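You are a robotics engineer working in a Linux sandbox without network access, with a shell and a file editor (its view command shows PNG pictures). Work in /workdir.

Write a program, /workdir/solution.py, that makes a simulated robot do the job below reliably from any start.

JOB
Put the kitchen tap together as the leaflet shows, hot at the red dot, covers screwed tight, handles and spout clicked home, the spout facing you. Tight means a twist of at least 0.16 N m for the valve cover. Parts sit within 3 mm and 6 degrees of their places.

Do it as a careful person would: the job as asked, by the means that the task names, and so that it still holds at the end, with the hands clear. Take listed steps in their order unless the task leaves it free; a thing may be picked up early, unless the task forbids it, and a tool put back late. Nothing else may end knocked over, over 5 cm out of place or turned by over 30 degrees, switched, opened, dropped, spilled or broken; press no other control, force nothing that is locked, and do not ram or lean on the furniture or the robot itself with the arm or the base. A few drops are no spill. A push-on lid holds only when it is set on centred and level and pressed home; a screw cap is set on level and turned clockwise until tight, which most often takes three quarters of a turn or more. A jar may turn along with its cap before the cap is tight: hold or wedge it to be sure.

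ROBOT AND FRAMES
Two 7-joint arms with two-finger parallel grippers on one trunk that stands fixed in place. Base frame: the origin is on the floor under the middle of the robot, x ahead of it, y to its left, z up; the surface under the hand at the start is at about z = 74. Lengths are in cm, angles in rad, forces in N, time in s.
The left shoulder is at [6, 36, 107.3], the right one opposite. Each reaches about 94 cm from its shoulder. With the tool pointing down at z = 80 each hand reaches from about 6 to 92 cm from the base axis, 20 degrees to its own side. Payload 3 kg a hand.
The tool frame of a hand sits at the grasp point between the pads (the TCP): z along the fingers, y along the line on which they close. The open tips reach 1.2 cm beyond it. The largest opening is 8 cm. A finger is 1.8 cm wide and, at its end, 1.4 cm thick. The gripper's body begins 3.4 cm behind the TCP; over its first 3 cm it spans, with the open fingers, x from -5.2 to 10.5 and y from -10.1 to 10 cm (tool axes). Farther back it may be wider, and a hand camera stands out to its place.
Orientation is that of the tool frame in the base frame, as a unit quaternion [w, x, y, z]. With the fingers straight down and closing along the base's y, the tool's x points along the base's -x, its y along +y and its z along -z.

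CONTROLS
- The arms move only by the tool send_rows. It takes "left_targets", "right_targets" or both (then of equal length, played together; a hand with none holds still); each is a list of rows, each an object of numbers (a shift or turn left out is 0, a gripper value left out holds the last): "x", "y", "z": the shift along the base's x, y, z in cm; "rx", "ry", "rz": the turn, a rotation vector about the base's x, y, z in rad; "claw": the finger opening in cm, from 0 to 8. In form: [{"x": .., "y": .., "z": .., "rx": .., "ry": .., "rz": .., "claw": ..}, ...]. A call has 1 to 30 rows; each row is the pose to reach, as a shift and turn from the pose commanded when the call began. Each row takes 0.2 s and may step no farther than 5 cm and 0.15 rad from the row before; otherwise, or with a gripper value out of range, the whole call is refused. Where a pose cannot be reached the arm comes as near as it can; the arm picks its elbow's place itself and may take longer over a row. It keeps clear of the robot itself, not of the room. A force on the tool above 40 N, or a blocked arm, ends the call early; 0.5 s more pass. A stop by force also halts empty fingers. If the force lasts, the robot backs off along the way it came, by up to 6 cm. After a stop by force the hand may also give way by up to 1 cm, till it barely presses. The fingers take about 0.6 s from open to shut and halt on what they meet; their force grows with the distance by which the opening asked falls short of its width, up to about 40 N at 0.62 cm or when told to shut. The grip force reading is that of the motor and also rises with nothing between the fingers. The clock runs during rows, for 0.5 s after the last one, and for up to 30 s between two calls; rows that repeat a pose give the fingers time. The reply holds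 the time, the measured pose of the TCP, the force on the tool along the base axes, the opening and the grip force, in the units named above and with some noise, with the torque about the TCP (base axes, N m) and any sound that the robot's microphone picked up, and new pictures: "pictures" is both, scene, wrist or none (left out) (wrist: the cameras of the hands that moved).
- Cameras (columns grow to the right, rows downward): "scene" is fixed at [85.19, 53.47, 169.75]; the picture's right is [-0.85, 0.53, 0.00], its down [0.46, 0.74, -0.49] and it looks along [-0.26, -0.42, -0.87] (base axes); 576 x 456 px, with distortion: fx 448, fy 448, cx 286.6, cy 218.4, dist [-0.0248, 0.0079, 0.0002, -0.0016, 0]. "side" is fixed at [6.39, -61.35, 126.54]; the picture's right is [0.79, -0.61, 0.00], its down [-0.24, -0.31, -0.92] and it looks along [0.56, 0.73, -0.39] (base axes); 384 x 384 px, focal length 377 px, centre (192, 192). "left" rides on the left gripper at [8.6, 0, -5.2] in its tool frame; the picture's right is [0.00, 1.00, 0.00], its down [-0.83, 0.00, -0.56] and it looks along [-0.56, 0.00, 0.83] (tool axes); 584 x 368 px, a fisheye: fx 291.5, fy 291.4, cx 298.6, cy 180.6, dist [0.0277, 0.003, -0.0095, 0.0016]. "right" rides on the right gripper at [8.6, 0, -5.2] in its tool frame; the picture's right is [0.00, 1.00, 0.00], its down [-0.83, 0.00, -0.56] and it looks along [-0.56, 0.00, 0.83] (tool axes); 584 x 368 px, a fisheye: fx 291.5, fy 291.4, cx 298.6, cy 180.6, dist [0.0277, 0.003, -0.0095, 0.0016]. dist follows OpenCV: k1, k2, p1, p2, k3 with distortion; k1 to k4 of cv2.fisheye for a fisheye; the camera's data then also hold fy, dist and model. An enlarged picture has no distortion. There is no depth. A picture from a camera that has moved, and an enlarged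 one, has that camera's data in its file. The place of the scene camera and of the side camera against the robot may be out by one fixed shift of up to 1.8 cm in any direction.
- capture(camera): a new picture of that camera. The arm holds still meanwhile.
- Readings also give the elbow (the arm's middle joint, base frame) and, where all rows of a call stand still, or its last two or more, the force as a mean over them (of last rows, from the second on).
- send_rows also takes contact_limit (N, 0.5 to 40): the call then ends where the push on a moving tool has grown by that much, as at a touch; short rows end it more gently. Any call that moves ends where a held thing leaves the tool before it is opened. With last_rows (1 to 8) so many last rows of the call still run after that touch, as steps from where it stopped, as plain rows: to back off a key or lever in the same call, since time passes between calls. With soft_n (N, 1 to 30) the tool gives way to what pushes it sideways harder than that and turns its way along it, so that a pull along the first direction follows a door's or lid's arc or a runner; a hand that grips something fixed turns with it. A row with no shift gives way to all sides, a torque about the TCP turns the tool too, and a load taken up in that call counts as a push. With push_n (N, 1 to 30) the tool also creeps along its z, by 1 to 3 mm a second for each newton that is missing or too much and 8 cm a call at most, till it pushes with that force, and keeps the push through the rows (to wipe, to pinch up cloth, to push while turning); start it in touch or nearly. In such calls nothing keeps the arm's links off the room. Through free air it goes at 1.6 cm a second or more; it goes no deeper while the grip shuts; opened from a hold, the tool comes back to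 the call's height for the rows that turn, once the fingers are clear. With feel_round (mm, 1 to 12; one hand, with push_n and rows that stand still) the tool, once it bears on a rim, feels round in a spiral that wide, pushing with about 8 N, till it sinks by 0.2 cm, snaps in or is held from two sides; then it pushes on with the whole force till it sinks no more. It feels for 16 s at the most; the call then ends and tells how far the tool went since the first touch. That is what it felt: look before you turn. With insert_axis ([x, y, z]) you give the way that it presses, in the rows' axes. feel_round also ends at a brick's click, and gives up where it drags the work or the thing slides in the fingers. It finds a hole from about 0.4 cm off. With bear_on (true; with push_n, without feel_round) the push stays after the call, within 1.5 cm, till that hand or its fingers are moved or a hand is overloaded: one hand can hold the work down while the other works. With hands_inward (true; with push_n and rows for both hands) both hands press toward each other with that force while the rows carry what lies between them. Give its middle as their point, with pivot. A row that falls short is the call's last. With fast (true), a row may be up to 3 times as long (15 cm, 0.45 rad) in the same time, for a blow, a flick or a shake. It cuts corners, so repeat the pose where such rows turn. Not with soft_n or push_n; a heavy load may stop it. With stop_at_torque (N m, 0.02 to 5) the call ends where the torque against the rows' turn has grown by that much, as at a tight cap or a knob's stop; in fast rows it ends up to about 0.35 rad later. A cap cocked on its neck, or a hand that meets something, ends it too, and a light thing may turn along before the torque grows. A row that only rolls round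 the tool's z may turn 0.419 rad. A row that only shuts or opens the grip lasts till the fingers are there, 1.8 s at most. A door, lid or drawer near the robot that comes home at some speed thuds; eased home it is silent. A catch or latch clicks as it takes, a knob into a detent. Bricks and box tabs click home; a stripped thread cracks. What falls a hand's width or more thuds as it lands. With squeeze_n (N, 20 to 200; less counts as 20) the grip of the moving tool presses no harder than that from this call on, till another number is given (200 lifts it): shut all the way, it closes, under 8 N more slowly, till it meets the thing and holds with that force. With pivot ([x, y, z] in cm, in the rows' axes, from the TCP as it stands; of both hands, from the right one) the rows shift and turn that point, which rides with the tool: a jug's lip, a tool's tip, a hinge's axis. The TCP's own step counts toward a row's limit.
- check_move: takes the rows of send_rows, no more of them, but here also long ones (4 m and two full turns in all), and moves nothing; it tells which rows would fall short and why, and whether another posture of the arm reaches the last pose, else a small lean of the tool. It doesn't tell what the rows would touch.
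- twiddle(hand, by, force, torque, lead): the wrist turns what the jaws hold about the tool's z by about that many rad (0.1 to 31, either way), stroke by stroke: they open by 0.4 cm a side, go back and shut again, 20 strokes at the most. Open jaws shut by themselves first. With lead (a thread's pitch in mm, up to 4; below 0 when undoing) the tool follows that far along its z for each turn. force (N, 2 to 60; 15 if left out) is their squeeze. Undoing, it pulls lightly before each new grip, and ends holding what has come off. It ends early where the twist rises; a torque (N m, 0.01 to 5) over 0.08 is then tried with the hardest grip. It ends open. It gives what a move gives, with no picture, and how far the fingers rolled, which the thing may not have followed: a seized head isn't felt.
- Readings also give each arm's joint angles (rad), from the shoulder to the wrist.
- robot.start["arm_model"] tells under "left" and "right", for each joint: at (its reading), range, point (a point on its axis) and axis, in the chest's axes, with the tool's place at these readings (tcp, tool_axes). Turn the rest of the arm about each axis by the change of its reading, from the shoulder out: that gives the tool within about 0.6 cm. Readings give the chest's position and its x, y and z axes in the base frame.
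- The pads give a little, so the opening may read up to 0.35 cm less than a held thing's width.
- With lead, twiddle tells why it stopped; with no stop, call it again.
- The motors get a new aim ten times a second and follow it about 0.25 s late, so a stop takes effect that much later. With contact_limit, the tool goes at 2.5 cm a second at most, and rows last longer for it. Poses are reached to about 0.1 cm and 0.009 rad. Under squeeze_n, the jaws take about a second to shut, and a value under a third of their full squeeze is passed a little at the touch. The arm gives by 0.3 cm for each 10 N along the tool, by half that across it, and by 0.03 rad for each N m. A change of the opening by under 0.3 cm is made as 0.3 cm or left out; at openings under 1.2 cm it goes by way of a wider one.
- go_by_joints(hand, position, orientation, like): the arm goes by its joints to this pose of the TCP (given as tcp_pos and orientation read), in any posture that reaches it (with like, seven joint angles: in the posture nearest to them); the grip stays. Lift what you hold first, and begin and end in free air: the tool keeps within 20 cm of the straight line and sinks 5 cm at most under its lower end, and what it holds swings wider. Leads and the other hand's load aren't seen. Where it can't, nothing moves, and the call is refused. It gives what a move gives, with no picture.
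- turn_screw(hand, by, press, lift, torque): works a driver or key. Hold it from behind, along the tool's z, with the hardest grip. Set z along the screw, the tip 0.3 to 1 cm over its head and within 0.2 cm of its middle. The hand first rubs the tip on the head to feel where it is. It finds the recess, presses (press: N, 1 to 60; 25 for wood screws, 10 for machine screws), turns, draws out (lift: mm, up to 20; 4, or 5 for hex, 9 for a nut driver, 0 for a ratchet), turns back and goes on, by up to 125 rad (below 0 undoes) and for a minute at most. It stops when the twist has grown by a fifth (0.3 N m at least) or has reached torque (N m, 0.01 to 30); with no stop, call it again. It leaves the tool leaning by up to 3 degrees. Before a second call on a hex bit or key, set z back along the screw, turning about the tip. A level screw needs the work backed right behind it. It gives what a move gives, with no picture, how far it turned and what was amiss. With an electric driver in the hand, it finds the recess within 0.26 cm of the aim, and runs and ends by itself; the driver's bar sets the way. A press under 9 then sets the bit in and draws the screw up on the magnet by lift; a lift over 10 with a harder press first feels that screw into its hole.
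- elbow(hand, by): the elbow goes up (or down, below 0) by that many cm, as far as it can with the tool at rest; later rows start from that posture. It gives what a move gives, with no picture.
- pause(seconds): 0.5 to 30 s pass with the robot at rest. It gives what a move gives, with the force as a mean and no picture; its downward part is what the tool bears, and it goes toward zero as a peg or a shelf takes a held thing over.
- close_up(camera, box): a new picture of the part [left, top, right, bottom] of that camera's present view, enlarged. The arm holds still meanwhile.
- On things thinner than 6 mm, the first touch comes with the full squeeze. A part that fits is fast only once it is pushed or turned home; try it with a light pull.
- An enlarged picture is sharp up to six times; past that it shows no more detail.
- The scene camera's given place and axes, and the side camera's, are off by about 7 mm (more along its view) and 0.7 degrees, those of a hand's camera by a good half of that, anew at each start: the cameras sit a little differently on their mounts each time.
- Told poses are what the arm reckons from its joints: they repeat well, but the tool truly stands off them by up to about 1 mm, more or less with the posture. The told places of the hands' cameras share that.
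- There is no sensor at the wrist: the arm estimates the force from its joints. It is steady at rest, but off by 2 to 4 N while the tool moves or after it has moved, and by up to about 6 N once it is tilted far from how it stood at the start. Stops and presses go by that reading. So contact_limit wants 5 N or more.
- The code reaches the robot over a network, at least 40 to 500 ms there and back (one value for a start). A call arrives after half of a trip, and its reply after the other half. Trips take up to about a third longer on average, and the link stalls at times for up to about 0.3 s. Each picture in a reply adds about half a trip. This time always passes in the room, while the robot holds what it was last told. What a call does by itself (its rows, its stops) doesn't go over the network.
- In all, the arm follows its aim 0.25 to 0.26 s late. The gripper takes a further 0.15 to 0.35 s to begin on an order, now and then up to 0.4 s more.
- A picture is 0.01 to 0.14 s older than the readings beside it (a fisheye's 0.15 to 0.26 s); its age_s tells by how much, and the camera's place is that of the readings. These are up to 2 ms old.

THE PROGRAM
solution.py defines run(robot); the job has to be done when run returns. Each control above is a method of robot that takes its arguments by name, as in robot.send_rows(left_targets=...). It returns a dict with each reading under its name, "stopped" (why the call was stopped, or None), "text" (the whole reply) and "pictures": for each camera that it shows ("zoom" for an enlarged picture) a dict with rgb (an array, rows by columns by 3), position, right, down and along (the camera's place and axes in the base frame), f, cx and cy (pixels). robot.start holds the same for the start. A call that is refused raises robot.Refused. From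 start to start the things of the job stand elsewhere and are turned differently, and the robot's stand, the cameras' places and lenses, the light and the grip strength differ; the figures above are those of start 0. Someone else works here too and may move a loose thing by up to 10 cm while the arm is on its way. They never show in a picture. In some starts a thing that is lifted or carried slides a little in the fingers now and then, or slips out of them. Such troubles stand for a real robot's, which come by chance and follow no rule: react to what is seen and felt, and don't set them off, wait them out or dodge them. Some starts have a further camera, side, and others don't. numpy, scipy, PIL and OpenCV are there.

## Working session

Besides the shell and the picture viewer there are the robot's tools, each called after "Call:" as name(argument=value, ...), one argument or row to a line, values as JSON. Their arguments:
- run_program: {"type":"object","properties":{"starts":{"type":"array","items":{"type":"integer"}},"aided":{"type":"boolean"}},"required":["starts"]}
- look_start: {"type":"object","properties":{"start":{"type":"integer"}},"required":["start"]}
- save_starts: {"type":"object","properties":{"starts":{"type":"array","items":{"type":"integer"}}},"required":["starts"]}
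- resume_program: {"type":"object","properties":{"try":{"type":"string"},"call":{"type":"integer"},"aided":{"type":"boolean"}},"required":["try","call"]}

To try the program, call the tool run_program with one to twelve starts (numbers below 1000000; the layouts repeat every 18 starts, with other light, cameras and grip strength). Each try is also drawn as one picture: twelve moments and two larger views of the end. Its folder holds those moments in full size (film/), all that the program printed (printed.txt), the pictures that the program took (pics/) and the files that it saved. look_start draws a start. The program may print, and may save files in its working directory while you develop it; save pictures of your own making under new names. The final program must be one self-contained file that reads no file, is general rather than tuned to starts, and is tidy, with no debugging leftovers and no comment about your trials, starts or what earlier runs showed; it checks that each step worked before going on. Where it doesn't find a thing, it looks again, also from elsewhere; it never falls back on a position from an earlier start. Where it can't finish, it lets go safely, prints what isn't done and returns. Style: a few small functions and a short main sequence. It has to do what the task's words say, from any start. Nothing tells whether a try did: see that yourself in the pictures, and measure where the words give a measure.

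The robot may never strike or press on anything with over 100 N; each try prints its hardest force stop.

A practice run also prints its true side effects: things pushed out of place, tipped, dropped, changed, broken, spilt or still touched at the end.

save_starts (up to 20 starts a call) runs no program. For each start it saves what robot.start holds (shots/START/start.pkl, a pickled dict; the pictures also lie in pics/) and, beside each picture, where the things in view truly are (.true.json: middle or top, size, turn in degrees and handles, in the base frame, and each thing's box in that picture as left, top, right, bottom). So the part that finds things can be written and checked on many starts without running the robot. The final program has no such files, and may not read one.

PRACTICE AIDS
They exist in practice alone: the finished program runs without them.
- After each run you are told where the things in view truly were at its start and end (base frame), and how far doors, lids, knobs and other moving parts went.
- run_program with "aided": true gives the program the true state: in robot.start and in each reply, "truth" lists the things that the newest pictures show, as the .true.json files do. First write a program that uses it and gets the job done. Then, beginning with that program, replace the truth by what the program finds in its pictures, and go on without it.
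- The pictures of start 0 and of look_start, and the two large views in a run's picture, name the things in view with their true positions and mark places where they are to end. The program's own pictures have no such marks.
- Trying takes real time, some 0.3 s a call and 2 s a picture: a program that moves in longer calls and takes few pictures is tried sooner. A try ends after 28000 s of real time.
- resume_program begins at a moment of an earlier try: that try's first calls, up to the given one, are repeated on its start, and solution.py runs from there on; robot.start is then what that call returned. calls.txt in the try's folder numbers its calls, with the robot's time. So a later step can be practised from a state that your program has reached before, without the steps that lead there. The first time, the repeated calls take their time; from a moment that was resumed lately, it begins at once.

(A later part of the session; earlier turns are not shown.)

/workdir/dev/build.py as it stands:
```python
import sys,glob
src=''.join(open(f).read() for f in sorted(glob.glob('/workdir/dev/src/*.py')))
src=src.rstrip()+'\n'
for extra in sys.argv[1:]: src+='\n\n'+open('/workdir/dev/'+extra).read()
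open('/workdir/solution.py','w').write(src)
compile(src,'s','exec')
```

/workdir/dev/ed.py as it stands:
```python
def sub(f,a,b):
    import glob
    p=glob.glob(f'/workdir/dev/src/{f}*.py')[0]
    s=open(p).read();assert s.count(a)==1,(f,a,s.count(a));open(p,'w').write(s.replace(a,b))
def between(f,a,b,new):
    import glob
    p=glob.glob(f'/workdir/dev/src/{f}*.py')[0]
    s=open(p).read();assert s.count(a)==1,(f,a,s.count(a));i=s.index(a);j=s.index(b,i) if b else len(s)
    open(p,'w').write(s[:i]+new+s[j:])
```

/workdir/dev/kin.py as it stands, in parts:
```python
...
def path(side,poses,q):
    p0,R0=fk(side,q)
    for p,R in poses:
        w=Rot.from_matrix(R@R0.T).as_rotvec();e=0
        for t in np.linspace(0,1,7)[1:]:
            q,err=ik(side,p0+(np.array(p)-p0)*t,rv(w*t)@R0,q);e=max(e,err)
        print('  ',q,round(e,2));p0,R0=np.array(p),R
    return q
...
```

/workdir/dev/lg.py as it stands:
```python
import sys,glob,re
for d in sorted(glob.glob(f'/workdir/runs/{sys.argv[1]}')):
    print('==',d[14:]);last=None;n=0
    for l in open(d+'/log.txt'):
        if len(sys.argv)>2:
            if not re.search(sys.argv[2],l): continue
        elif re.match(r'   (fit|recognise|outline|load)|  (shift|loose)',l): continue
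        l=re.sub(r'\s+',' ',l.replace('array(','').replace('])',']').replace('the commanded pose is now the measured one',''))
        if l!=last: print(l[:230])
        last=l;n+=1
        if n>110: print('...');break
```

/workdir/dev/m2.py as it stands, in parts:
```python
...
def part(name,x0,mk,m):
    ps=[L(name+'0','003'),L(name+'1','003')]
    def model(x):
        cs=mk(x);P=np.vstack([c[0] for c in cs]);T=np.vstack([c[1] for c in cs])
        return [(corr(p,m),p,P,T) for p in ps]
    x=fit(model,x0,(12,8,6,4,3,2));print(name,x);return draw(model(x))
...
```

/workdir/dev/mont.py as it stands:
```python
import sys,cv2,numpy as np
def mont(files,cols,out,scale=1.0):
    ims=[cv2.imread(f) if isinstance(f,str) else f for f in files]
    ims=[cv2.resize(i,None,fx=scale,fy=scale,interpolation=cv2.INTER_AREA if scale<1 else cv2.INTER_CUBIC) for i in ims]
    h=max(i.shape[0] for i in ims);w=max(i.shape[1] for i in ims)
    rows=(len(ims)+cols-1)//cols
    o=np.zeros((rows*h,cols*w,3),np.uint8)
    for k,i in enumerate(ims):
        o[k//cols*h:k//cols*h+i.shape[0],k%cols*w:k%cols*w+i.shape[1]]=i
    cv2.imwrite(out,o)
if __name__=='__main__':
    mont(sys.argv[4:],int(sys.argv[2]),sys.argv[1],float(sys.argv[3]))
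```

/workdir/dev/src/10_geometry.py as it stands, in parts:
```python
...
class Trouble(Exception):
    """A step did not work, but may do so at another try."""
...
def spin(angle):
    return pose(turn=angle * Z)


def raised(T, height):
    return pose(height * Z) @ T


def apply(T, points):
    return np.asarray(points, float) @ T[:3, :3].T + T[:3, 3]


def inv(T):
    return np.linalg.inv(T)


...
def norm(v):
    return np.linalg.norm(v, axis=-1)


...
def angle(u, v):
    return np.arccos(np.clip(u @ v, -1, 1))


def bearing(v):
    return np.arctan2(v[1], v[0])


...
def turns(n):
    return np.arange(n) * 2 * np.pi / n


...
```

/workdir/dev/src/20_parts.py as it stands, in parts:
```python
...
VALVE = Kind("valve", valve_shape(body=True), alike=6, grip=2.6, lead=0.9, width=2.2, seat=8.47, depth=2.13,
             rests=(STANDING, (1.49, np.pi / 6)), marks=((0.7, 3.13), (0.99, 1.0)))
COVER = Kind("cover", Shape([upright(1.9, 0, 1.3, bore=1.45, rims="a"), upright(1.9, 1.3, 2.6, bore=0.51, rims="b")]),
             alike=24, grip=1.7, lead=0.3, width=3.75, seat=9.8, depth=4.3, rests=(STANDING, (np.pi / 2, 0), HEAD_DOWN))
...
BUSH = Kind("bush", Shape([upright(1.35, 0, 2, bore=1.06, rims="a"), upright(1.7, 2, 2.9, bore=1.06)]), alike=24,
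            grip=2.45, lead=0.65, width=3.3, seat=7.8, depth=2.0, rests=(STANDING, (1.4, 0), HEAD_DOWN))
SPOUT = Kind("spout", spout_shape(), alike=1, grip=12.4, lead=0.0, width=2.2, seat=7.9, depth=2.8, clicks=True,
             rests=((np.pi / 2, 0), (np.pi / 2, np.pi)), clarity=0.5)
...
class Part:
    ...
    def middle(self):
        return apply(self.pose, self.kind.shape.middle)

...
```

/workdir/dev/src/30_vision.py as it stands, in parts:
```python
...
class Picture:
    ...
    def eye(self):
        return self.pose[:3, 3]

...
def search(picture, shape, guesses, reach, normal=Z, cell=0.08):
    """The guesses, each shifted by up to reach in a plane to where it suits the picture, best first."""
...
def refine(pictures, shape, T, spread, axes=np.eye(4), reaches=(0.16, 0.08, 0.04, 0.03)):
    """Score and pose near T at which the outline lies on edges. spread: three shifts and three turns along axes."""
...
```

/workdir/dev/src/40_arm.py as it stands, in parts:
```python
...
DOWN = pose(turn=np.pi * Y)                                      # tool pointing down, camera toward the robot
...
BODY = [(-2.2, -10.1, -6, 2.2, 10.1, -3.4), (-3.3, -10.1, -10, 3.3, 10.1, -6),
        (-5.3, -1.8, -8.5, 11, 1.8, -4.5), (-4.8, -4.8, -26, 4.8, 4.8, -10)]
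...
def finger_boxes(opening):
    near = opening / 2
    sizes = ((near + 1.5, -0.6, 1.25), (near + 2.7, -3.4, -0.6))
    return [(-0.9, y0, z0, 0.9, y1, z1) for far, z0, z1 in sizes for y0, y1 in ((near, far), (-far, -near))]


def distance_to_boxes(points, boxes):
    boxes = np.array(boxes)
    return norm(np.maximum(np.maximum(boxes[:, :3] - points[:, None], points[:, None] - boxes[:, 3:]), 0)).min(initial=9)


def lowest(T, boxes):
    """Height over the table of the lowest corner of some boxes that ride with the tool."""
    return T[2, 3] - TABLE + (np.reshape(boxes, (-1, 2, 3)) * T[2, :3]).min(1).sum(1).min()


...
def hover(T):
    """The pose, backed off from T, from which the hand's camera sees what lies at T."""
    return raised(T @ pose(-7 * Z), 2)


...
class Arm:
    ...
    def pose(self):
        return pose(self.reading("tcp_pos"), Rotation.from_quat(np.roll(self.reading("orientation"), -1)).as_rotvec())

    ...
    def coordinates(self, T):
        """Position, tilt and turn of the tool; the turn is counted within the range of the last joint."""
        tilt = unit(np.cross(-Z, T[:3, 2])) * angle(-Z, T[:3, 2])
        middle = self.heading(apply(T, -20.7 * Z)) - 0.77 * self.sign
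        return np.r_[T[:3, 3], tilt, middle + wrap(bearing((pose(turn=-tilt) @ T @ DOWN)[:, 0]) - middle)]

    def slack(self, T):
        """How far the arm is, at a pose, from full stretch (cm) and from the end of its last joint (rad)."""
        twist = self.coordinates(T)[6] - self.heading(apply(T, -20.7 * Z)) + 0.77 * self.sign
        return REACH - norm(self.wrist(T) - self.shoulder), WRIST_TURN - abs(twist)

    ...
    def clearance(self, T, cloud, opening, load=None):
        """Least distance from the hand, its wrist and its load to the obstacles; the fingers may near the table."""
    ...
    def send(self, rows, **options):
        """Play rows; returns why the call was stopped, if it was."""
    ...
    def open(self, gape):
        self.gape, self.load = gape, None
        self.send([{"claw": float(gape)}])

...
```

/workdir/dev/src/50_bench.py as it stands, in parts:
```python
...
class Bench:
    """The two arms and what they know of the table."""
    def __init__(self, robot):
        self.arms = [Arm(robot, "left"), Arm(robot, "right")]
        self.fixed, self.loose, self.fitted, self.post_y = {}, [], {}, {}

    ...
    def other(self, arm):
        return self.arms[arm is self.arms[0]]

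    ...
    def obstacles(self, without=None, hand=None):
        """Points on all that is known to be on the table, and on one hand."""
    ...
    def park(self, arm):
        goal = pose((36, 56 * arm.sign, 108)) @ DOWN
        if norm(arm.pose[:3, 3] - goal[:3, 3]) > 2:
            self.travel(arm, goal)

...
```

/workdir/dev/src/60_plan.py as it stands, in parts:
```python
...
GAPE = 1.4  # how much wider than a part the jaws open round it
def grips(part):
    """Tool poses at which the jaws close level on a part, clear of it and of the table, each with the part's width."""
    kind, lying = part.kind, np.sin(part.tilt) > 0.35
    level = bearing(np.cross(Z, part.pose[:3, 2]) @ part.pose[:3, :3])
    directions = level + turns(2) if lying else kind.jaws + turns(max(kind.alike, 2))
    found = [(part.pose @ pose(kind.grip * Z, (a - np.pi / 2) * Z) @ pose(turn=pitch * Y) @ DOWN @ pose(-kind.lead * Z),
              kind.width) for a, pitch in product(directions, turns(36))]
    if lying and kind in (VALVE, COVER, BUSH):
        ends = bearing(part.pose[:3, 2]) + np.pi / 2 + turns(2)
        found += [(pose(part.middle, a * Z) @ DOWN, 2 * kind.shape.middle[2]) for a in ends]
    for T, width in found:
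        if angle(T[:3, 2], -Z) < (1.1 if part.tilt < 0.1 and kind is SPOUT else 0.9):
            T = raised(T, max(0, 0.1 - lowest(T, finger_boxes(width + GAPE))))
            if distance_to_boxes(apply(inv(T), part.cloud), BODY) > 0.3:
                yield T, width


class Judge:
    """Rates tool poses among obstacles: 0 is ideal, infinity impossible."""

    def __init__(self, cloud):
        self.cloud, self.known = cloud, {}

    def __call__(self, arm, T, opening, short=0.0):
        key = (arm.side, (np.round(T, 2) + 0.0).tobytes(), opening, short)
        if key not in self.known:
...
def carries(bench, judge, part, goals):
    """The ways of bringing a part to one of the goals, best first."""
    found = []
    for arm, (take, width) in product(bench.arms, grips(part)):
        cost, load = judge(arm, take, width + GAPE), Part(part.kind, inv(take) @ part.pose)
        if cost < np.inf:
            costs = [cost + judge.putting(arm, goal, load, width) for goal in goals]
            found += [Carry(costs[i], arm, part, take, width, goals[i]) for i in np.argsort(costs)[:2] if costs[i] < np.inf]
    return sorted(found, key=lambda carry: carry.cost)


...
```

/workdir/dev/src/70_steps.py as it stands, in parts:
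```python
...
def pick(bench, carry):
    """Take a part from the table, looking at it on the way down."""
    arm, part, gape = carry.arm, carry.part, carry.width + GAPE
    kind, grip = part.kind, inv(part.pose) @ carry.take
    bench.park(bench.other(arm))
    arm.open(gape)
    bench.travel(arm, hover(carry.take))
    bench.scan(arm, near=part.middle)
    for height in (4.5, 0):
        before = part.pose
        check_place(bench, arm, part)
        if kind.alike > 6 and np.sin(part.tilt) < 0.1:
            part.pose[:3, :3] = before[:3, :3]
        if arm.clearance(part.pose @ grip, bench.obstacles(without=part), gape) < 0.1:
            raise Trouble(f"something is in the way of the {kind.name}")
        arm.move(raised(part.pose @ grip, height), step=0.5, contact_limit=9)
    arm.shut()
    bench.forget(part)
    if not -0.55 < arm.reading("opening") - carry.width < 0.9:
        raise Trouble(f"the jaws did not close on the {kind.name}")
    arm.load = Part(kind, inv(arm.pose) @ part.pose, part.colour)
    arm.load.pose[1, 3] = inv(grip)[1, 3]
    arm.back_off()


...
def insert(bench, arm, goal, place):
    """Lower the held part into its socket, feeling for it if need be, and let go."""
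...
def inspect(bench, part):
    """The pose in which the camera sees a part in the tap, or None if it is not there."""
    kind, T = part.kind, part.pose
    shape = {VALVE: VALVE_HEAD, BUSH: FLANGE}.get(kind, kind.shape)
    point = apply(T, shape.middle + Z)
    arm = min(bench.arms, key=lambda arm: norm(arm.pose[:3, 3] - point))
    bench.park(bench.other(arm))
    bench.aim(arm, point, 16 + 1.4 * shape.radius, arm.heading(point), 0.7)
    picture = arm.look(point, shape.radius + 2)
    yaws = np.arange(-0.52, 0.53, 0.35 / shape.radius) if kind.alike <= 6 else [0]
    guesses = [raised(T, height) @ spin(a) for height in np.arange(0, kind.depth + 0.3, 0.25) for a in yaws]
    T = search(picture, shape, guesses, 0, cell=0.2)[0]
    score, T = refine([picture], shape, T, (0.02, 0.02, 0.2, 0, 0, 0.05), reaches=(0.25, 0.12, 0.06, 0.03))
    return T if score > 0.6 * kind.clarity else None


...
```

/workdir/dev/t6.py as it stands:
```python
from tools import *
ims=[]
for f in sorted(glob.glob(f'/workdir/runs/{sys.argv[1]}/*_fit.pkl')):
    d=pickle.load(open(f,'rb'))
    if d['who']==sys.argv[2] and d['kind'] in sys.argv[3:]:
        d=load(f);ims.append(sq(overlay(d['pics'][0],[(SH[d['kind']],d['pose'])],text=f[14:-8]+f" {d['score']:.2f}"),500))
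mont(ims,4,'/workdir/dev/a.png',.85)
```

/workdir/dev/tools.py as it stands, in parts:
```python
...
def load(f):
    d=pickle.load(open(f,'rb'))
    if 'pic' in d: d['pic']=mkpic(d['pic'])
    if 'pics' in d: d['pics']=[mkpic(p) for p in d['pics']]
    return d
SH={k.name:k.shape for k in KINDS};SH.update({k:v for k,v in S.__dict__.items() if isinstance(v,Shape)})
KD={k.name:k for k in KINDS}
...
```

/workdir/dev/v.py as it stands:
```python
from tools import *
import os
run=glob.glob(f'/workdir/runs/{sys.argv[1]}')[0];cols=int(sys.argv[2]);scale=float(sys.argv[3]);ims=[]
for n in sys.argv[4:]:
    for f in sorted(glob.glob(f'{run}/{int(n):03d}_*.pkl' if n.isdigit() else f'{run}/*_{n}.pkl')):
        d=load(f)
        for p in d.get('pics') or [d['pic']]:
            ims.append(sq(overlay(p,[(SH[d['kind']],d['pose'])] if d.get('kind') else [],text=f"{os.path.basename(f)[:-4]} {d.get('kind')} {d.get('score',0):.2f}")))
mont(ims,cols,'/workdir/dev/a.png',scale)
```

Call:
run_program(
  starts=[4,6],
  aided=true,
)

```text
start 4: the program ran to its end; ended at 405 s after 217 calls; force stops 0; side effects: none; picture: runs/017_start4/film.png
truly, at the start (base frame, cm): hot tap valve middle [86.1, -15.3, 77.0], turned 139.0 degrees; cold tap valve middle [84.6, -4.3, 77.0], turned 180.0 degrees; spout bush middle [55.5, -6.2, 75.4], turned -160.0 degrees; valve cover middle [81.1, 25.4, 75.3], turned 35.0 degrees; hot tap handle middle [56.1, -19.7, 75.6], turned -100.0 degrees; valve cover middle [71.6, 23.6, 75.3], turned 119.0 degrees; cold tap handle middle [51.0, -38.0, 75.6], turned 77.0 degrees; tap spout middle [84.3, -33.0, 75.2], turned -126.0 degrees
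truly, at the end (base frame, cm): hot tap valve middle [74.5, 1.5, 85.5], turned 90.0 degrees; cold tap valve middle [84.6, -4.3, 77.0], turned 180.0 degrees; spout bush middle [55.5, -6.2, 75.4], turned -160.0 degrees; valve cover middle [81.1, 25.4, 75.3], turned 35.0 degrees; hot tap handle middle [56.1, -19.7, 75.6], turned -100.0 degrees; valve cover middle [71.6, 23.6, 75.3], turned 119.0 degrees; cold tap handle middle [51.0, -38.0, 75.6], turned 77.0 degrees; tap spout middle [42.0, 17.9, 75.2], turned -112.0 degrees
Trying again: the valve is not in its place.
Stopped: the valve is nowhere to be seen. Not done: hot valve, cold valve, hot cover, cold cover, hot handle, cold handle, middle bush, middle spout

start 6: the program ran to its end; ended at 703 s after 281 calls; force stops 0; side effects: none; picture: runs/017_start6/film.png
truly, at the start (base frame, cm): hot tap valve middle [80.2, 18.2, 77.0], turned 54.0 degrees; cold tap valve middle [49.8, 30.3, 77.0], turned 89.0 degrees; spout bush middle [64.5, 27.3, 75.4], turned 70.0 degrees; valve cover middle [78.4, 32.1, 75.3], turned -23.0 degrees; hot tap handle middle [59.8, -15.8, 75.6], turned 75.0 degrees; valve cover middle [63.1, 39.5, 75.3], turned -31.0 degrees; cold tap handle middle [71.1, -23.2, 75.6], turned -177.0 degrees; tap spout middle [83.5, -23.6, 75.2], turned -129.0 degrees
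truly, at the end (base frame, cm): cold tap valve middle [74.5, -3.5, 85.5], turned 91.0 degrees; spout bush middle [74.6, 4.0, 83.3], turned 71.0 degrees; valve cover middle [74.5, -3.5, 85.1], turned 0.0 degrees; hot tap handle middle [74.5, 11.5, 88.6], turned 90.0 degrees; valve cover middle [74.5, 11.5, 85.1], turned -45.0 degrees; cold tap handle middle [74.5, -3.5, 88.6], turned -180.0 degrees; tap spout middle [68.5, 4.1, 91.9], turned -90.0 degrees
The tap is together.
```

```bash
cd /workdir/dev; python3 lg.py '017_start*' 'PLAN|LOAD|load|seen|push|#|Try|touch|inspect|cpu [0-9]+$' | cut -c1-190 | sed 's/np.float64//g'
```

```text
== 017_start4
 # 73 check_m None right hand would fall short: row 5, 6, 7, 8 (row 5: joint 7 at its end (1 is at the shoulder); short by 0.3 cm and 0.401 rad; another postur 
 # 74 check_m None right hand would fall short: row 5, 6, 7, 8, 9 (row 5: joint 7 at its end (1 is at the shoulder); short by 0.3 cm and 0.401 rad; another pos 
 # 75 check_m None right hand would fall short: row 5, 6, 7, 8 (row 5: joint 7 at its end (1 is at the shoulder); short by 0.3 cm and 0.401 rad; another postur 
 # 76 check_m None right hand would fall short: row 5, 6, 7, 8 (row 5: joint 7 at its end (1 is at the shoulder); short by 0.3 cm and 0.401 rad; another postur 
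 # 77 check_m None right hand would fall short: row 5, 6, 7, 8, 9, 10 (row 5: joint 7 at its end (1 is at the shoulder); short by 0.3 cm and 0.401 rad; another 
 # 78 check_m None right hand would fall short: row 5, 6, 7, 8, 9, 10 (row 5: joint 7 at its end (1 is at the shoulder); short by 0.3 cm and 0.401 rad; another 
PLAN #78 valve hot [ 86.3 -15.3 74. 0. ] None cpu 3.2 
PLAN #79 valve hot [ 86.3 -15.3 74. 0. ] ('right', 2.2, [ 78.1, -35. , 75.4, 0. , 0. , 1.6], [36.8, 14.1, 75.4, 0. , 0. , 1.8], 90) cpu 1.1 
 push 6 left 0.03 off [ 0.04 -0.05] F [-1.3, -0.7, -0.1] True 
PLAN #98 valve hot [ 86.3 -15.3 74. 0. ] ('right', 2.2, [ 86. , -15.4, 77.4, 0.1, -0.3, 3.5], [74.2, 1.7, 85.9, -0.2, -0.3, 2.6], 0) cpu 0.2 
 fit 20 check_load valve 0.85 [ 72.42 2.85 91.08 0.24 -59.75] 
 fit 21 check_load valve 0.83 [ 72.41 2.85 91.14 0.93 -59.92] 
 load True 2.18 [ 0.02 -0.02 -0. ] [ 0. -0. -0.] true-fit ([-0.03, 0.07, 0.02], 0, 0) 
 push 8 left 0.12 off [ 0.02 -0.03] F [-0.6, 0.5, 2.1] True 
 fit 23 inspect VALVE_HEAD 0.51 [ 74.47 1.52 82.5 0. -88.62] 
 seen valve True None 
Trying again: the valve is not in its place. 
Stopped: the valve is nowhere to be seen. Not done: hot valve, cold valve, hot cover, cold cover, hot handle, cold handle, middle bush, middle spout 
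cpu 40 
== 017_start6
PLAN #74 valve hot [80.2 18.1 74. 0. ] ('left', 2.2, [80.2, 18.1, 77.5, -0. , 0. , -2.2], [74.5, 11.5, 86. , -0. , -0. , -1.6], 0) cpu 0.4 
 fit 15 check_load valve 0.92 [74.51 11.46 91.45 0.27 60.09] 
 fit 16 check_load valve 0.9 [74.49 11.46 91.45 0.09 60.06] 
 load True 2.18 [ 0.03 -0.02 0.02] [-0. -0. -0.] true-fit ([ 0.13, 0.03, -0. ], 0, 0) 
 push 8 left -0.04 off [ 0.06 -0.02] F [-0.2, 0.4, 0.6] False 
 fit 18 inspect VALVE_HEAD 0.96 [74.48 11.53 82.55 0. 59.92] 
 seen valve True (0.08, 0) 
PLAN #95 valve cold [49.8 30.3 74. 0. ] ('left', 2.2, [49.6, 30.3, 77.5, -0.1, -0.2, -0.5], [74.4, -3.4, 86. , -0.1, -0.2, -0.5], 0) cpu 0.8 
 fit 22 check_load valve 0.94 [73.42 -3.01 91.33 0.37 -0.96] 
 fit 23 check_load valve 0.98 [73.43 -2.99 91.33 0.77 0.16] 
 load True 2.18 [-0.01 -0.08 0.02] [ 0. -0. 0.02] true-fit ([ 0.05, 0.08, -0.03], 1, 0) 
 push 8 left -0.04 off [-0.03 0.05] F [0.5, -0.5, 0.9] False 
 fit 25 inspect VALVE_HEAD 0.55 [ 74.49 -3.54 82.33 0. -25.72] 
 seen valve True (-0.14, -26) 
PLAN #116 cover [63. 39.5 74. 0. ] ('left', 3.8, [63. , 39.5, 76. , -0. , -0. , -0.7], [74.5, 11.5, 85.8, -0. , -0. , -1. ], 0) cpu 2.1 
 fit 29 check_load cover 0.97 [ 74.46 11.34 92.79 0.28 -16.33] 
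 fit 30 check_load cover 0.94 [ 74.46 11.35 92.79 0.17 -15.17] 
 load True 3.72 [-0.03 -0.06 0.03] [0. 0. 0.02] true-fit ([ 0.01, 0.05, -0.01], 0, 0) 
 push 8 left 0.75 off [0.04 0.01] F [-0.2, 1.0, 1.1] True 
 fit 32 inspect cover 1.01 [ 74.45 11.45 84.27 0. -17.49] 
 seen cover False (0.47, -3) 
 touch screw_tight left [74.5 11.5 86.2 -0. -0. 0. -1. ] 
 # 141 twiddle 304.9 fingers rolled: 18.675 
 # 142 twiddle 328.3 fingers rolled: 0.017 STOP the twist at the wrist rose to the torque asked for 
 fit 33 inspect cover 0.78 [ 74.46 11.45 83.8 0. -14.81] 
 seen cover True (-0.0, 0) 
PLAN #147 cover [78.3 32.1 74. 0. ] ('left', 3.8, [78.3, 32.1, 76. , -0.2, -0.1, -1.1], [74.5, -3.5, 85.8, -0.1, -0.1, -0.8], 0) cpu 2.2 
 fit 37 check_load cover 0.8 [73.61 -2.81 92.7 0.34 29.07] 
 fit 38 check_load cover 0.82 [73.6 -2.81 92.7 0.29 29.94] 
 load True 3.7 [-0.01 -0.06 0.01] [0. 0. 0.02] true-fit ([-0.01, 0. , 0. ], 0, 0) 
 push 8 left 0.59 off [-0.01 -0.02] F [0.9, 0.1, 1.1] True 
 fit 40 inspect cover 0.98 [74.51 -3.54 84.24 0. 30.08] 
 seen cover False (0.44, 0) 
 touch screw_tight left [74.5 -3.5 86.2 -0. -0. 0. -1.2] 
 # 171 twiddle 446.7 fingers rolled: 18.5 
 # 172 twiddle 471.6 fingers rolled: 0.192 STOP the twist at the wrist rose to the torque asked for 
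 fit 41 inspect cover 0.75 [74.48 -3.54 83.77 0. 30. ] 
 seen cover True (-0.03, 0) 
PLAN #177 handle hot [ 59.9 -15.8 74. 0. ] ('left', 2.7, [ 59.9, -15.8, 76.4, -0. , -0. , -1. ], [74.5, 11.5, 89.4, -0. , -0. , -0.8], 0) cpu 0.7 
 fit 45 check_load handle 0.49 [74.44 11.34 95.93 0.3 90.02] 
 fit 46 check_load handle 0.67 [74.55 11.28 95.98 2.47 90.23] 
 LOAD True 2.71 [-0.05 -0.07 0.04] [-0.01 -0.05 -0. ] true-fit ([ 0.06, 0.07, -0.02], 2, 2) 
 push 8 left 0.07 off [ 0.06 -0.02] F [0.6, -0.9, 1.9] True 
 # 193 send_ro 509.5 heard: snap 
 push 30 left -0.07 off [-0.04 -0.01] F [1.8, -0.4, 0.7] False 
 fit 48 inspect handle 0.68 [74.43 11.51 86.99 0. 89.95] 
 seen handle True (-0.01, 0) 
PLAN #200 handle cold [ 71.2 -23.1 74. 0. ] ('right', 2.7, [ 71.2, -23.1, 76.4, 0. , -0. , 0.8], [74.5, -3.5, 89.4, 0. , -0. , 0.8], 0) cpu 0.4 
 fit 52 check_load handle 0.53 [74.48 -3.56 95.99 0.15 -0.46] 
 fit 53 check_load handle 0.64 [74.52 -3.51 96.02 2.28 0.28] 
 load True 2.71 [0.06 0.01 0.01] [ 0. -0.04 0. ] true-fit ([-0.06, 0.01, 0.02], 1, 2) 
 push 8 left 0.11 off [ 0.01 -0.01] F [0.0, -0.6, 2.4] True 
 # 216 send_ro 552.8 heard: snap 
 push 30 left -0.02 off [0.06 0. ] F [1.8, 1.5, 1.2] False 
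 fit 55 inspect handle 0.6 [74.48 -3.51 86.99 0. 0.58] 
 seen handle True (-0.01, 0) 
PLAN #223 bush [64.4 27.2 74. 0. ] ('left', 3.3, [64.4, 27.3, 77.1, -0. , -0. , -0.8], [74.5, 4. , 84.9, -0. , -0. , -0.8], 0) cpu 2.6 
 fit 59 check_load bush 0.94 [74.47 3.95 90.84 0.17 1.06] 
 fit 60 check_load bush 0.97 [74.47 3.95 90.84 0.22 0.2 ] 
 load True 3.32 [-0.01 -0.07 -0. ] [ 0. -0. -0.02] true-fit ([ 0.01, 0.04, -0.01], 0, 0) 
 push 8 left 1.67 off [ 0.04 -0.04] F [1.6, 0.1, 1.1] True 
 # 239 send_ro 609.4 the left tool went since the first touch: [-0.02, 0.11, -0.77] 
 fit 62 inspect FLANGE 1.24 [74.51 4.03 82.72 0. 0.31] 
 seen bush False (0.92, 0) 
 touch press_home left [74.5 4. 85.9 -0. -0. 0. -0.9] 
 push 7 left 0.95 off [-0.04 -0.02] F [0.2, 0.1, 0.7] True 
 push 30 left 0.02 off [ 0.02 -0.07] F [-0.4, 0.1, 3.9] True 
 fit 63 inspect FLANGE 1.24 [74.49 3.93 81.84 0. 1.73] 
 seen bush True (0.04, 1) 
PLAN #254 spout [ 77.8 -13.1 75.2 90. ] ('right', 2.2, [ 77.5, -25.5, 75.6, 0.7, -0. , -1.6], [74.5, 3.6, 94.3, 0.9, 0. , 1.6], 0) cpu 0.2 
 LOAD True 2.16 [-0.2 -0.1 -0.17] [-0.02 0.02 -0.01] true-fit ([ 0.05, -0.11, -0.07], 1, 1) 
 push 8 left 0.25 off [0.02 0.03] F [-2.1, -1.1, -0.1] True 
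 # 275 send_ro 686.7 heard: snap 
 push 30 left -0.21 off [-0.15 0.06] F [-3.6, 0.2, -1.4] True 
 fit 70 inspect spout 0.5 [74.46 3.97 81.76 0. -0.04] 
 seen spout True (-0.14, 0) 
cpu 52 
```

```bash
cd /workdir/dev; cat >> tools.py <<'E'

class FakeRobot:
    Refused=RuntimeError
    start=pickle.load(open('/workdir/shots/0/start.pkl','rb'))
def bench_of(d):
    b=Bench(FakeRobot());b.fixed={SH[k]:v for k,v in d['fixed'].items()}
    b.loose=[Part(KD[k],T,c) for k,T,c in d['loose']];b.fitted={(KD[k],pl):Part(KD[k],T) for k,pl,T in d['fitted']};b.post_y=d['post_y']
    b.can_follow=lambda *a:True
    return b
E
cat > t8.py <<'E'
from tools import *
d=pickle.load(open(sorted(glob.glob('/workdir/runs/017_start4/*_noplan.pkl'))[0],'rb'));b=bench_of(d)
p=[q for q in b.loose if np.allclose(q.pose,d['part'][1])][0];j=Judge(b.obstacles(without=p));arm=b.arms[1]
for T,w in grips(p):
    c=arm.coordinates(T)
    if arm.slack(T)[0]>0 and angle(T[:3,2],-Z)<.6: print(c[3:].round(1),np.round(arm.slack(T),1),np.round(arm.slack(raised(T,4.5)),1),[round(float(arm.clearance(P,j.cloud,w+GAPE)),1) for P in (T,raised(T,3),hover(T))],round(j(arm,T,w+GAPE),1))
E
python3 t8.py; python3 t6.py '017_start*' inspect VALVE_HEAD spout
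```

```text
[ 0.5 -0.1  0.  -1.8] [0.3 0.2] [0.9 0.2] [0.1, 0.1, 5.5] inf
[-0.3 -0.4  0.  -0.7] [1.6 1. ] [2.3 1. ] [0.0, 0.0, 0.1] inf
[-0.2 -0.3  0.  -0.7] [0.5 1. ] [1.1 1. ] [0.0, 0.0, 2.7] inf
[ 0.2 -0.5  0.   0.3] [5.3 2.2] [6.3 2.2] [0.0, 1.0, 3.1] inf
[ 0.1 -0.3  0.   0.3] [3.3 2.2] [4.  2.2] [0.2, 2.0, 4.0] inf
[ 0.1 -0.2  0.   0.3] [0.5 2.2] [1.1 2.2] [1.4, 2.0, 5.3] inf
[ 0.5 -0.1  0.   1.4] [0.3 2.4] [0.9 2.4] [0.1, 0.1, 5.5] inf
[-0.2 -0.3  0.   2.4] [0.5 1.5] [1.1 1.5] [1.2, 3.0, 4.8] inf
[-0.3 -0.4  0.   2.4] [1.6 1.6] [2.3 1.6] [0.0, 1.8, 3.0] inf
[ 0.1 -0.2  0.   3.5] [0.5 0.4] [1.1 0.4] [1.4, 3.2, 6.2] inf
[ 0.1 -0.3  0.   3.5] [3.3 0.4] [4.  0.4] [1.2, 2.1, 4.7] 1.1
[ 0.2 -0.5  0.   3.5] [5.3 0.4] [6.3 0.4] [0.0, 1.2, 3.1] inf
```

View /workdir/dev/a.png

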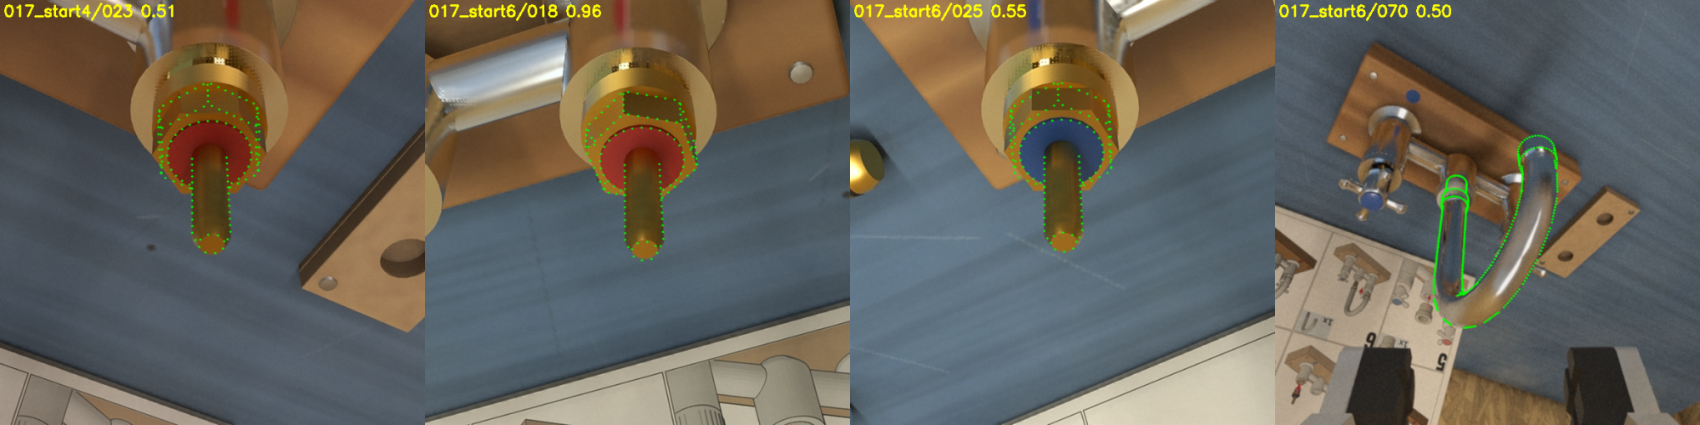

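```bash
cd /workdir/dev; python3 - <<'E'
from ed import *
between('70','    yaws = np.arange(-0.52','    return T if score','''    cell = max(0.08, 0.02 * shape.radius)
    yaws = np.arange(-0.52, 0.53, 2 * cell / shape.radius) if kind.alike <= 6 else [0]
    guesses = [raised(T, height) @ spin(a) for height in np.arange(0, kind.depth + 0.3, 1.5 * cell) for a in yaws]
    score, T = max((refine([picture], shape, T, (0.02, 0.02, 0.2, 0, 0, 0.05))
                    for T in search(picture, shape, guesses, 0, cell=cell)[:3]), key=lambda item: item[0])
''')
sub('20','seat=7.9,','seat=7.82,')
between('60','    kind, lying = part.kind','class Judge','''    kind, lying = part.kind, np.sin(part.tilt) > 0.35
    level = bearing(np.cross(Z, part.pose[:3, 2]) @ part.pose[:3, :3])
    found = []
    for a in level + turns(2) if lying else kind.jaws + turns({VALVE: 12, SPOUT: 2}.get(kind, kind.alike)):
        across = part.pose @ pose(kind.grip * Z, (a - np.pi / 2) * Z)
        width = kind.width + (0.4 if kind is VALVE and abs(np.sin(3 * a)) < 0.7 else 0)
        found += [(across @ pose(turn=pitch * Y) @ DOWN @ pose(-kind.lead * Z), width) for pitch in turns(72)]
    if lying and kind in (VALVE, COVER, BUSH):
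        ends = bearing(part.pose[:3, 2]) + np.pi / 2 + turns(2)
        found += [(pose(part.middle, a * Z) @ DOWN, 2 * kind.shape.middle[2]) for a in ends]
    for T, width in found:
        if angle(T[:3, 2], -Z) < 0.9:
            T = raised(T, max(0, 0.1 - lowest(T, finger_boxes(width + GAPE))))
            if distance_to_boxes(apply(inv(T), part.cloud), BODY) > 0.3:
                yield T, width


''')
sub('60','''        if cost < np.inf:
            costs''','''        if cost < np.inf:
            cost += 0.4 * (width != part.kind.width) + sum(np.allclose(take, T, atol=0.2) for T in bench.tried)
            costs''')
sub('50','self.fixed, self.loose, self.fitted, self.post_y = {}, [], {}, {}','self.fixed, self.loose, self.fitted, self.post_y, self.tried = {}, [], {}, {}, []')
sub('70','''    bench.park(bench.other(arm))
    arm.open(gape)''','''    bench.tried.append(carry.take)
    bench.park(bench.other(arm))
    arm.open(gape)''')
E
grep -n "jaws" src/20_parts.py | head; python3 - <<'E'
import sys;sys.path.insert(0,'/workdir/dev')
from tools import *
for T,w in grips(Part(VALVE,raised(np.eye(4),74))):
    if angle(T[:3,2],-Z)<.01: print(round(np.degrees(bearing(T[:3,1]))),w,end='; ')
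E
```

```text
66:    width: float          # opening of the jaws on it
70:    jaws: float = 0.0     # direction in which the jaws close on it
88:              rests=(STANDING, (1.065, np.pi / 4), HEAD_DOWN), jaws=np.pi / 4, marks=((0.6, 3.2),), clarity=0.6)
0 2.6; 30 2.2; 60 2.6; 90 2.2; 120 2.6; 150 2.2; 180 2.6; -150 2.2; -120 2.6; -90 2.2; -60 2.6; -30 2.2; 
```

```bash
cd /workdir/dev; python3 v.py 017_start6 4 .8 13 15 20 22; grep -E "fit (12|13|14|15|19|20|21|22) " ../runs/017_start6/log.txt
```

```text
   fit 13 check_place valve 0.85 [80.17 18.1  74.    0.   24.29]
   fit 14 check_place valve 0.86 [80.13 18.07 74.    0.   24.24]
   fit 15 check_load valve 0.92 [74.51 11.46 91.45  0.27 60.09]
   fit 20 check_place valve 1.04 [49.81 30.24 74.    0.   -0.55]
   fit 21 check_place valve 1.03 [49.8  30.25 74.    0.   -0.58]
   fit 22 check_load valve 0.94 [73.42 -3.01 91.33  0.37 -0.96]
```

View /workdir/dev/a.png

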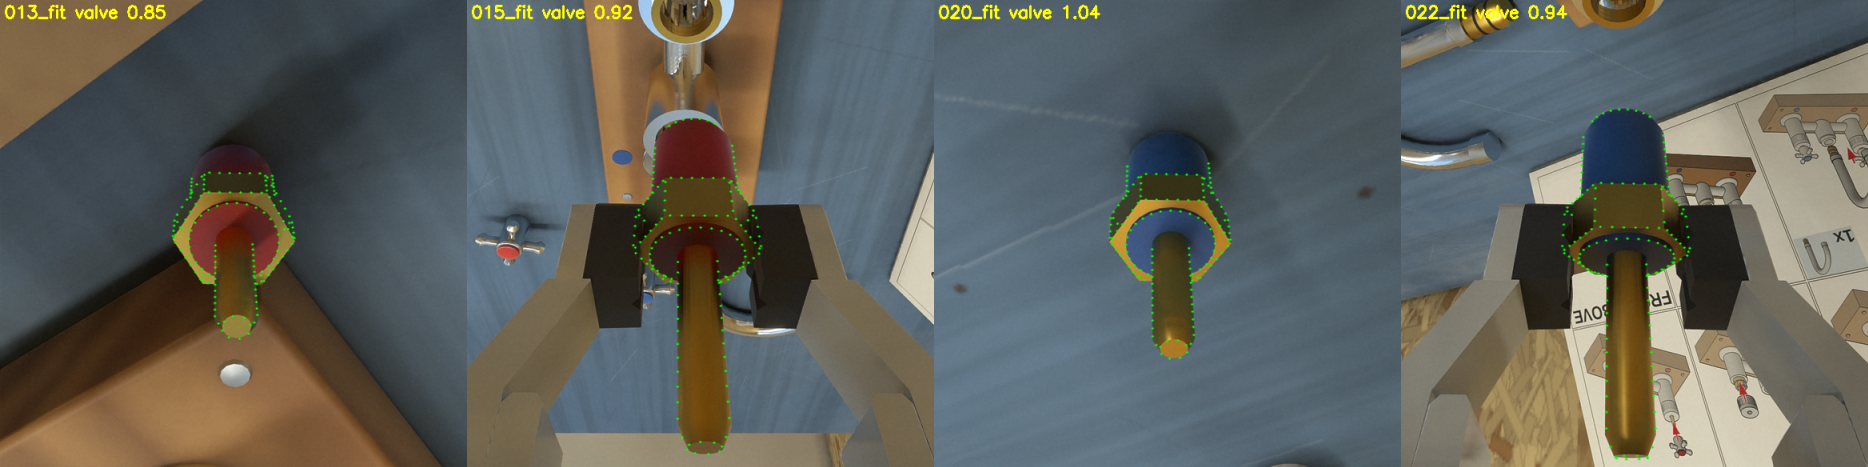

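```bash
cd /workdir/dev; python3 - <<'E'
from ed import *
sub('60','abs(np.sin(3 * a)) < 0.7','abs(np.sin(3 * a)) > 0.7')
E
cat > m_fall.py <<'E'
# practice only: let each part fall once, with a sideways swing, just after it is lifted
_pick=pick;_DONE={};_RNG=[None]
def pick(bench,carry):
    _pick(bench,carry);arm=carry.arm;key=(carry.part.kind,len(bench.fitted))
    if _RNG[0] is None: _RNG[0]=np.random.default_rng(int(arm.robot.start['left_tcp_pos'][0]*100)+_SEED)
    if key not in _DONE and carry.part.kind.name in _WHICH:
        _DONE[key]=1;d=_RNG[0].normal(size=2);d=_SWING*d/norm(d)
        arm.load=None;arm.send([dict(x=float(d[0]*k),y=float(d[1]*k),rx=.05*k,claw=0 if k<1 else 6.) for k in range(5)]);arm.robot.pause(seconds=1)
        raise Trouble(f'practice drop of {carry.part.kind.name}')
_SEED,_SWING,_WHICH=0,1.5,('valve','cover','handle','bush','spout')
E
python3 build.py dbg.py m_fall.py
```

```text
(no output)
```

Call:
run_program(
  starts=[4,5,8],
  aided=true,
)

```text
start 4: the program ran to its end; ended at 445 s after 222 calls; force stops 0; side effects: none; picture: runs/018_start4/film.png
truly, at the start (base frame, cm): hot tap valve middle [86.1, -15.3, 77.0], turned 139.0 degrees; cold tap valve middle [84.6, -4.3, 77.0], turned 180.0 degrees; spout bush middle [55.5, -6.2, 75.4], turned -160.0 degrees; valve cover middle [81.1, 25.4, 75.3], turned 35.0 degrees; hot tap handle middle [56.1, -19.7, 75.6], turned -100.0 degrees; valve cover middle [71.6, 23.6, 75.3], turned 119.0 degrees; cold tap handle middle [51.0, -38.0, 75.6], turned 77.0 degrees; tap spout middle [84.3, -33.0, 75.2], turned -126.0 degrees
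truly, at the end (base frame, cm): hot tap valve middle [86.9, -14.1, 75.2], turned -1.0 degrees; cold tap valve middle [84.6, -4.3, 77.0], turned 180.0 degrees; spout bush middle [55.5, -6.2, 75.4], turned -160.0 degrees; valve cover middle [81.1, 25.4, 75.3], turned 35.0 degrees; hot tap handle middle [56.1, -19.7, 75.6], turned -100.0 degrees; valve cover middle [71.6, 23.6, 75.3], turned 119.0 degrees; cold tap handle middle [51.0, -38.0, 75.6], turned 77.0 degrees; tap spout middle [82.6, -32.2, 75.2], turned -120.0 degrees
Trying again: practice drop of valve.
Trying again: practice drop of spout.
Trying again: no way is found to bring the valve to its place.
Trying again: no way is found to bring the valve to its place.
Trying again: no way is found to bring the valve to its place.
Trying again: no way is found to bring the valve to its place.
Trying again: no way is found to bring the valve to its place.
Trying again: no way is found to bring the valve to its place.
Stopped: a step failed again and again. Not done: hot valve, cold valve, hot cover, cold cover, hot handle, cold handle, middle bush, middle spout

start 5: the program ran to its end; ended at 1057 s after 473 calls; force stops 0; side effects: none; picture: runs/018_start5/film.png
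truly, at the start (base frame, cm): hot tap valve middle [64.0, 13.6, 77.0], turned -170.0 degrees; cold tap valve middle [64.3, 2.6, 77.0], turned 85.0 degrees; spout bush middle [57.7, -10.9, 75.4], turned -105.0 degrees; valve cover middle [91.4, 26.7, 75.3], turned -160.0 degrees; hot tap handle middle [59.5, -19.7, 75.6], turned -93.0 degrees; valve cover middle [68.4, 35.2, 75.3], turned 111.0 degrees; cold tap handle middle [63.1, -29.9, 75.6], turned 43.0 degrees; tap spout middle [79.9, -31.5, 75.2], turned -129.0 degrees
truly, at the end (base frame, cm): hot tap valve middle [74.5, 6.4, 85.5], turned 150.0 degrees; cold tap valve middle [74.5, -8.5, 85.5], turned 29.0 degrees; spout bush middle [56.3, -8.8, 75.4], turned -112.0 degrees; valve cover middle [74.5, 6.5, 85.1], turned 144.0 degrees; hot tap handle middle [46.0, 5.9, 75.7], turned -160.0 degrees; valve cover middle [74.5, -8.5, 85.1], turned -79.0 degrees; cold tap handle middle [63.1, -29.9, 75.6], turned 43.0 degrees; tap spout middle [79.9, -31.5, 75.2], turned -129.0 degrees
Trying again: practice drop of valve.
Trying again: the valve is not where it was.
Trying again: the valve in the jaws is not as it should be.
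Trying again: practice drop of valve.
Trying again: practice drop of cover.
Trying again: practice drop of cover.
Trying again: practice drop of handle.
Trying again: the left arm did not get there (stopped in row 7 (left hand): the force on the tool changed by as much as was asked; the commanded pose now lies on the row's line, as far along as the tool got).
Trying again: the left arm did not get there (stopped in row 6 (left hand): the force on the tool changed by as much as was asked; the commanded pose now lies on the row's line, as far along as the tool got).
Trying again: the left arm did not get there (stopped in row 7 (left hand): the force on the tool changed by as much as was asked; the commanded pose now lies on the row's line, as far along as the tool got).
Trying again: the left arm did not get there (stopped in row 6 (left hand): the force on the tool changed by as much as was asked; the commanded pose now lies on the row's line, as far along as the tool got).
Trying again: the left arm did not get there (stopped in row 6 (left hand): the force on the tool changed by as much as was asked; the commanded pose now lies on the row's line, as far along as the tool got).
Trying again: the right arm did not get there (stopped in row 6 (right hand): the force on the tool changed by as much as was asked; the commanded pose now lies on the row's line, as far along as the tool got).
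Trying again: the left arm did not get there (stopped in row 7 (left hand): the force on the tool changed by as much as was asked; the commanded pose now lies on the row's line, as far along as the tool got).
Stopped: a step failed again and again. Not done: hot handle, cold handle, middle bush, middle spout

start 8: the program ran to its end; ended at 1173 s after 453 calls; force stops 8, the hardest at 84 N; side effects: none; picture: runs/018_start8/film.png
truly, at the start (base frame, cm): hot tap valve middle [46.2, 27.8, 77.0], turned -15.0 degrees; cold tap valve middle [54.3, -3.3, 77.0], turned 62.0 degrees; spout bush middle [42.9, -7.9, 75.4], turned -141.0 degrees; valve cover middle [78.8, 18.7, 75.3], turned -74.0 degrees; hot tap handle middle [52.8, -19.6, 75.6], turned 133.0 degrees; valve cover middle [68.0, 42.3, 75.3], turned -90.0 degrees; cold tap handle middle [56.2, -31.3, 75.6], turned 94.0 degrees; tap spout middle [73.5, -27.5, 75.2], turned -133.0 degrees
truly, at the end (base frame, cm): hot tap valve middle [64.5, 6.5, 85.5], turned -150.0 degrees; cold tap valve middle [64.5, -8.5, 85.5], turned -152.0 degrees; spout bush middle [42.9, -7.9, 75.4], turned -141.0 degrees; valve cover middle [64.5, -8.5, 85.1], turned 164.0 degrees; hot tap handle middle [42.7, 11.2, 75.7], turned 5.0 degrees; valve cover middle [64.5, 6.5, 85.1], turned -128.0 degrees; cold tap handle middle [56.2, -31.3, 75.6], turned 94.0 degrees; tap spout middle [73.5, -27.5, 75.2], turned -133.0 degrees
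ow's line, as far along as the tool got).
Trying again: the right arm did not get there (stopped in row 6 (right hand): the force on the tool changed by as much as was asked; the commanded pose now lies on the row's line, as far along as the tool got).
Trying again: the left arm did not get there (stopped in row 6 (left hand): the force on the tool changed by as much as was asked; the commanded pose now lies on the row's line, as far along as the tool got).
Trying again: the right arm did not get there (stopped in row 5 (right hand): the force on the tool changed by as much as was asked; the commanded pose now lies on the row's line, as far along as the tool got).
Trying again: the handle in the jaws is not as it should be.
Trying again: the left arm did not get there (stopped in row 20 (left hand): the force on the tool passed its limit at 62 N (the readings are from after the stop); the commanded pose is now the measured one).
Trying again: the left arm did not get there (stopped in row 4 (left hand): the force on the tool passed its limit at 60 N (the readings are from after the stop); the commanded pose is now the measured one).
Stopped: a step failed again and again. Not done: hot handle, cold handle, middle bush, middle spout
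Trying again: the left arm did not get there (stopped in row 5 (left hand): the force on the tool passed its limit at 65 N (the readings are from after the stop); the commanded pose is now the measured one).
Trying again: the left arm did not get there (stopped in row 4 (left hand): the force on the tool passed its limit at 58 N (the readings are from after the stop); the commanded pose is now the measured one).
Trying again: the left arm did not get there (stopped in row 4 (left hand): the force on the tool passed its limit at 50 N (the readings are from after the stop); the commanded pose is now the measured one).
Trying again: the left arm did not get there (stopped in row 5 (left hand): the force on the tool passed its limit at 47 N (the readings are from after the stop); the commanded pose is now the measured one).
Trying again: the left arm did not get there (stopped in row 4 (left hand): the force on the tool passed its limit at 84 N (the readings are from after the stop); the commanded pose is now the measured one).
Trying again: the left arm did not get there (stopped in row 3 (left hand): the force on the tool passed its limit at 55 N (the readings are from after the stop); the commanded pose is now the measured one).
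```

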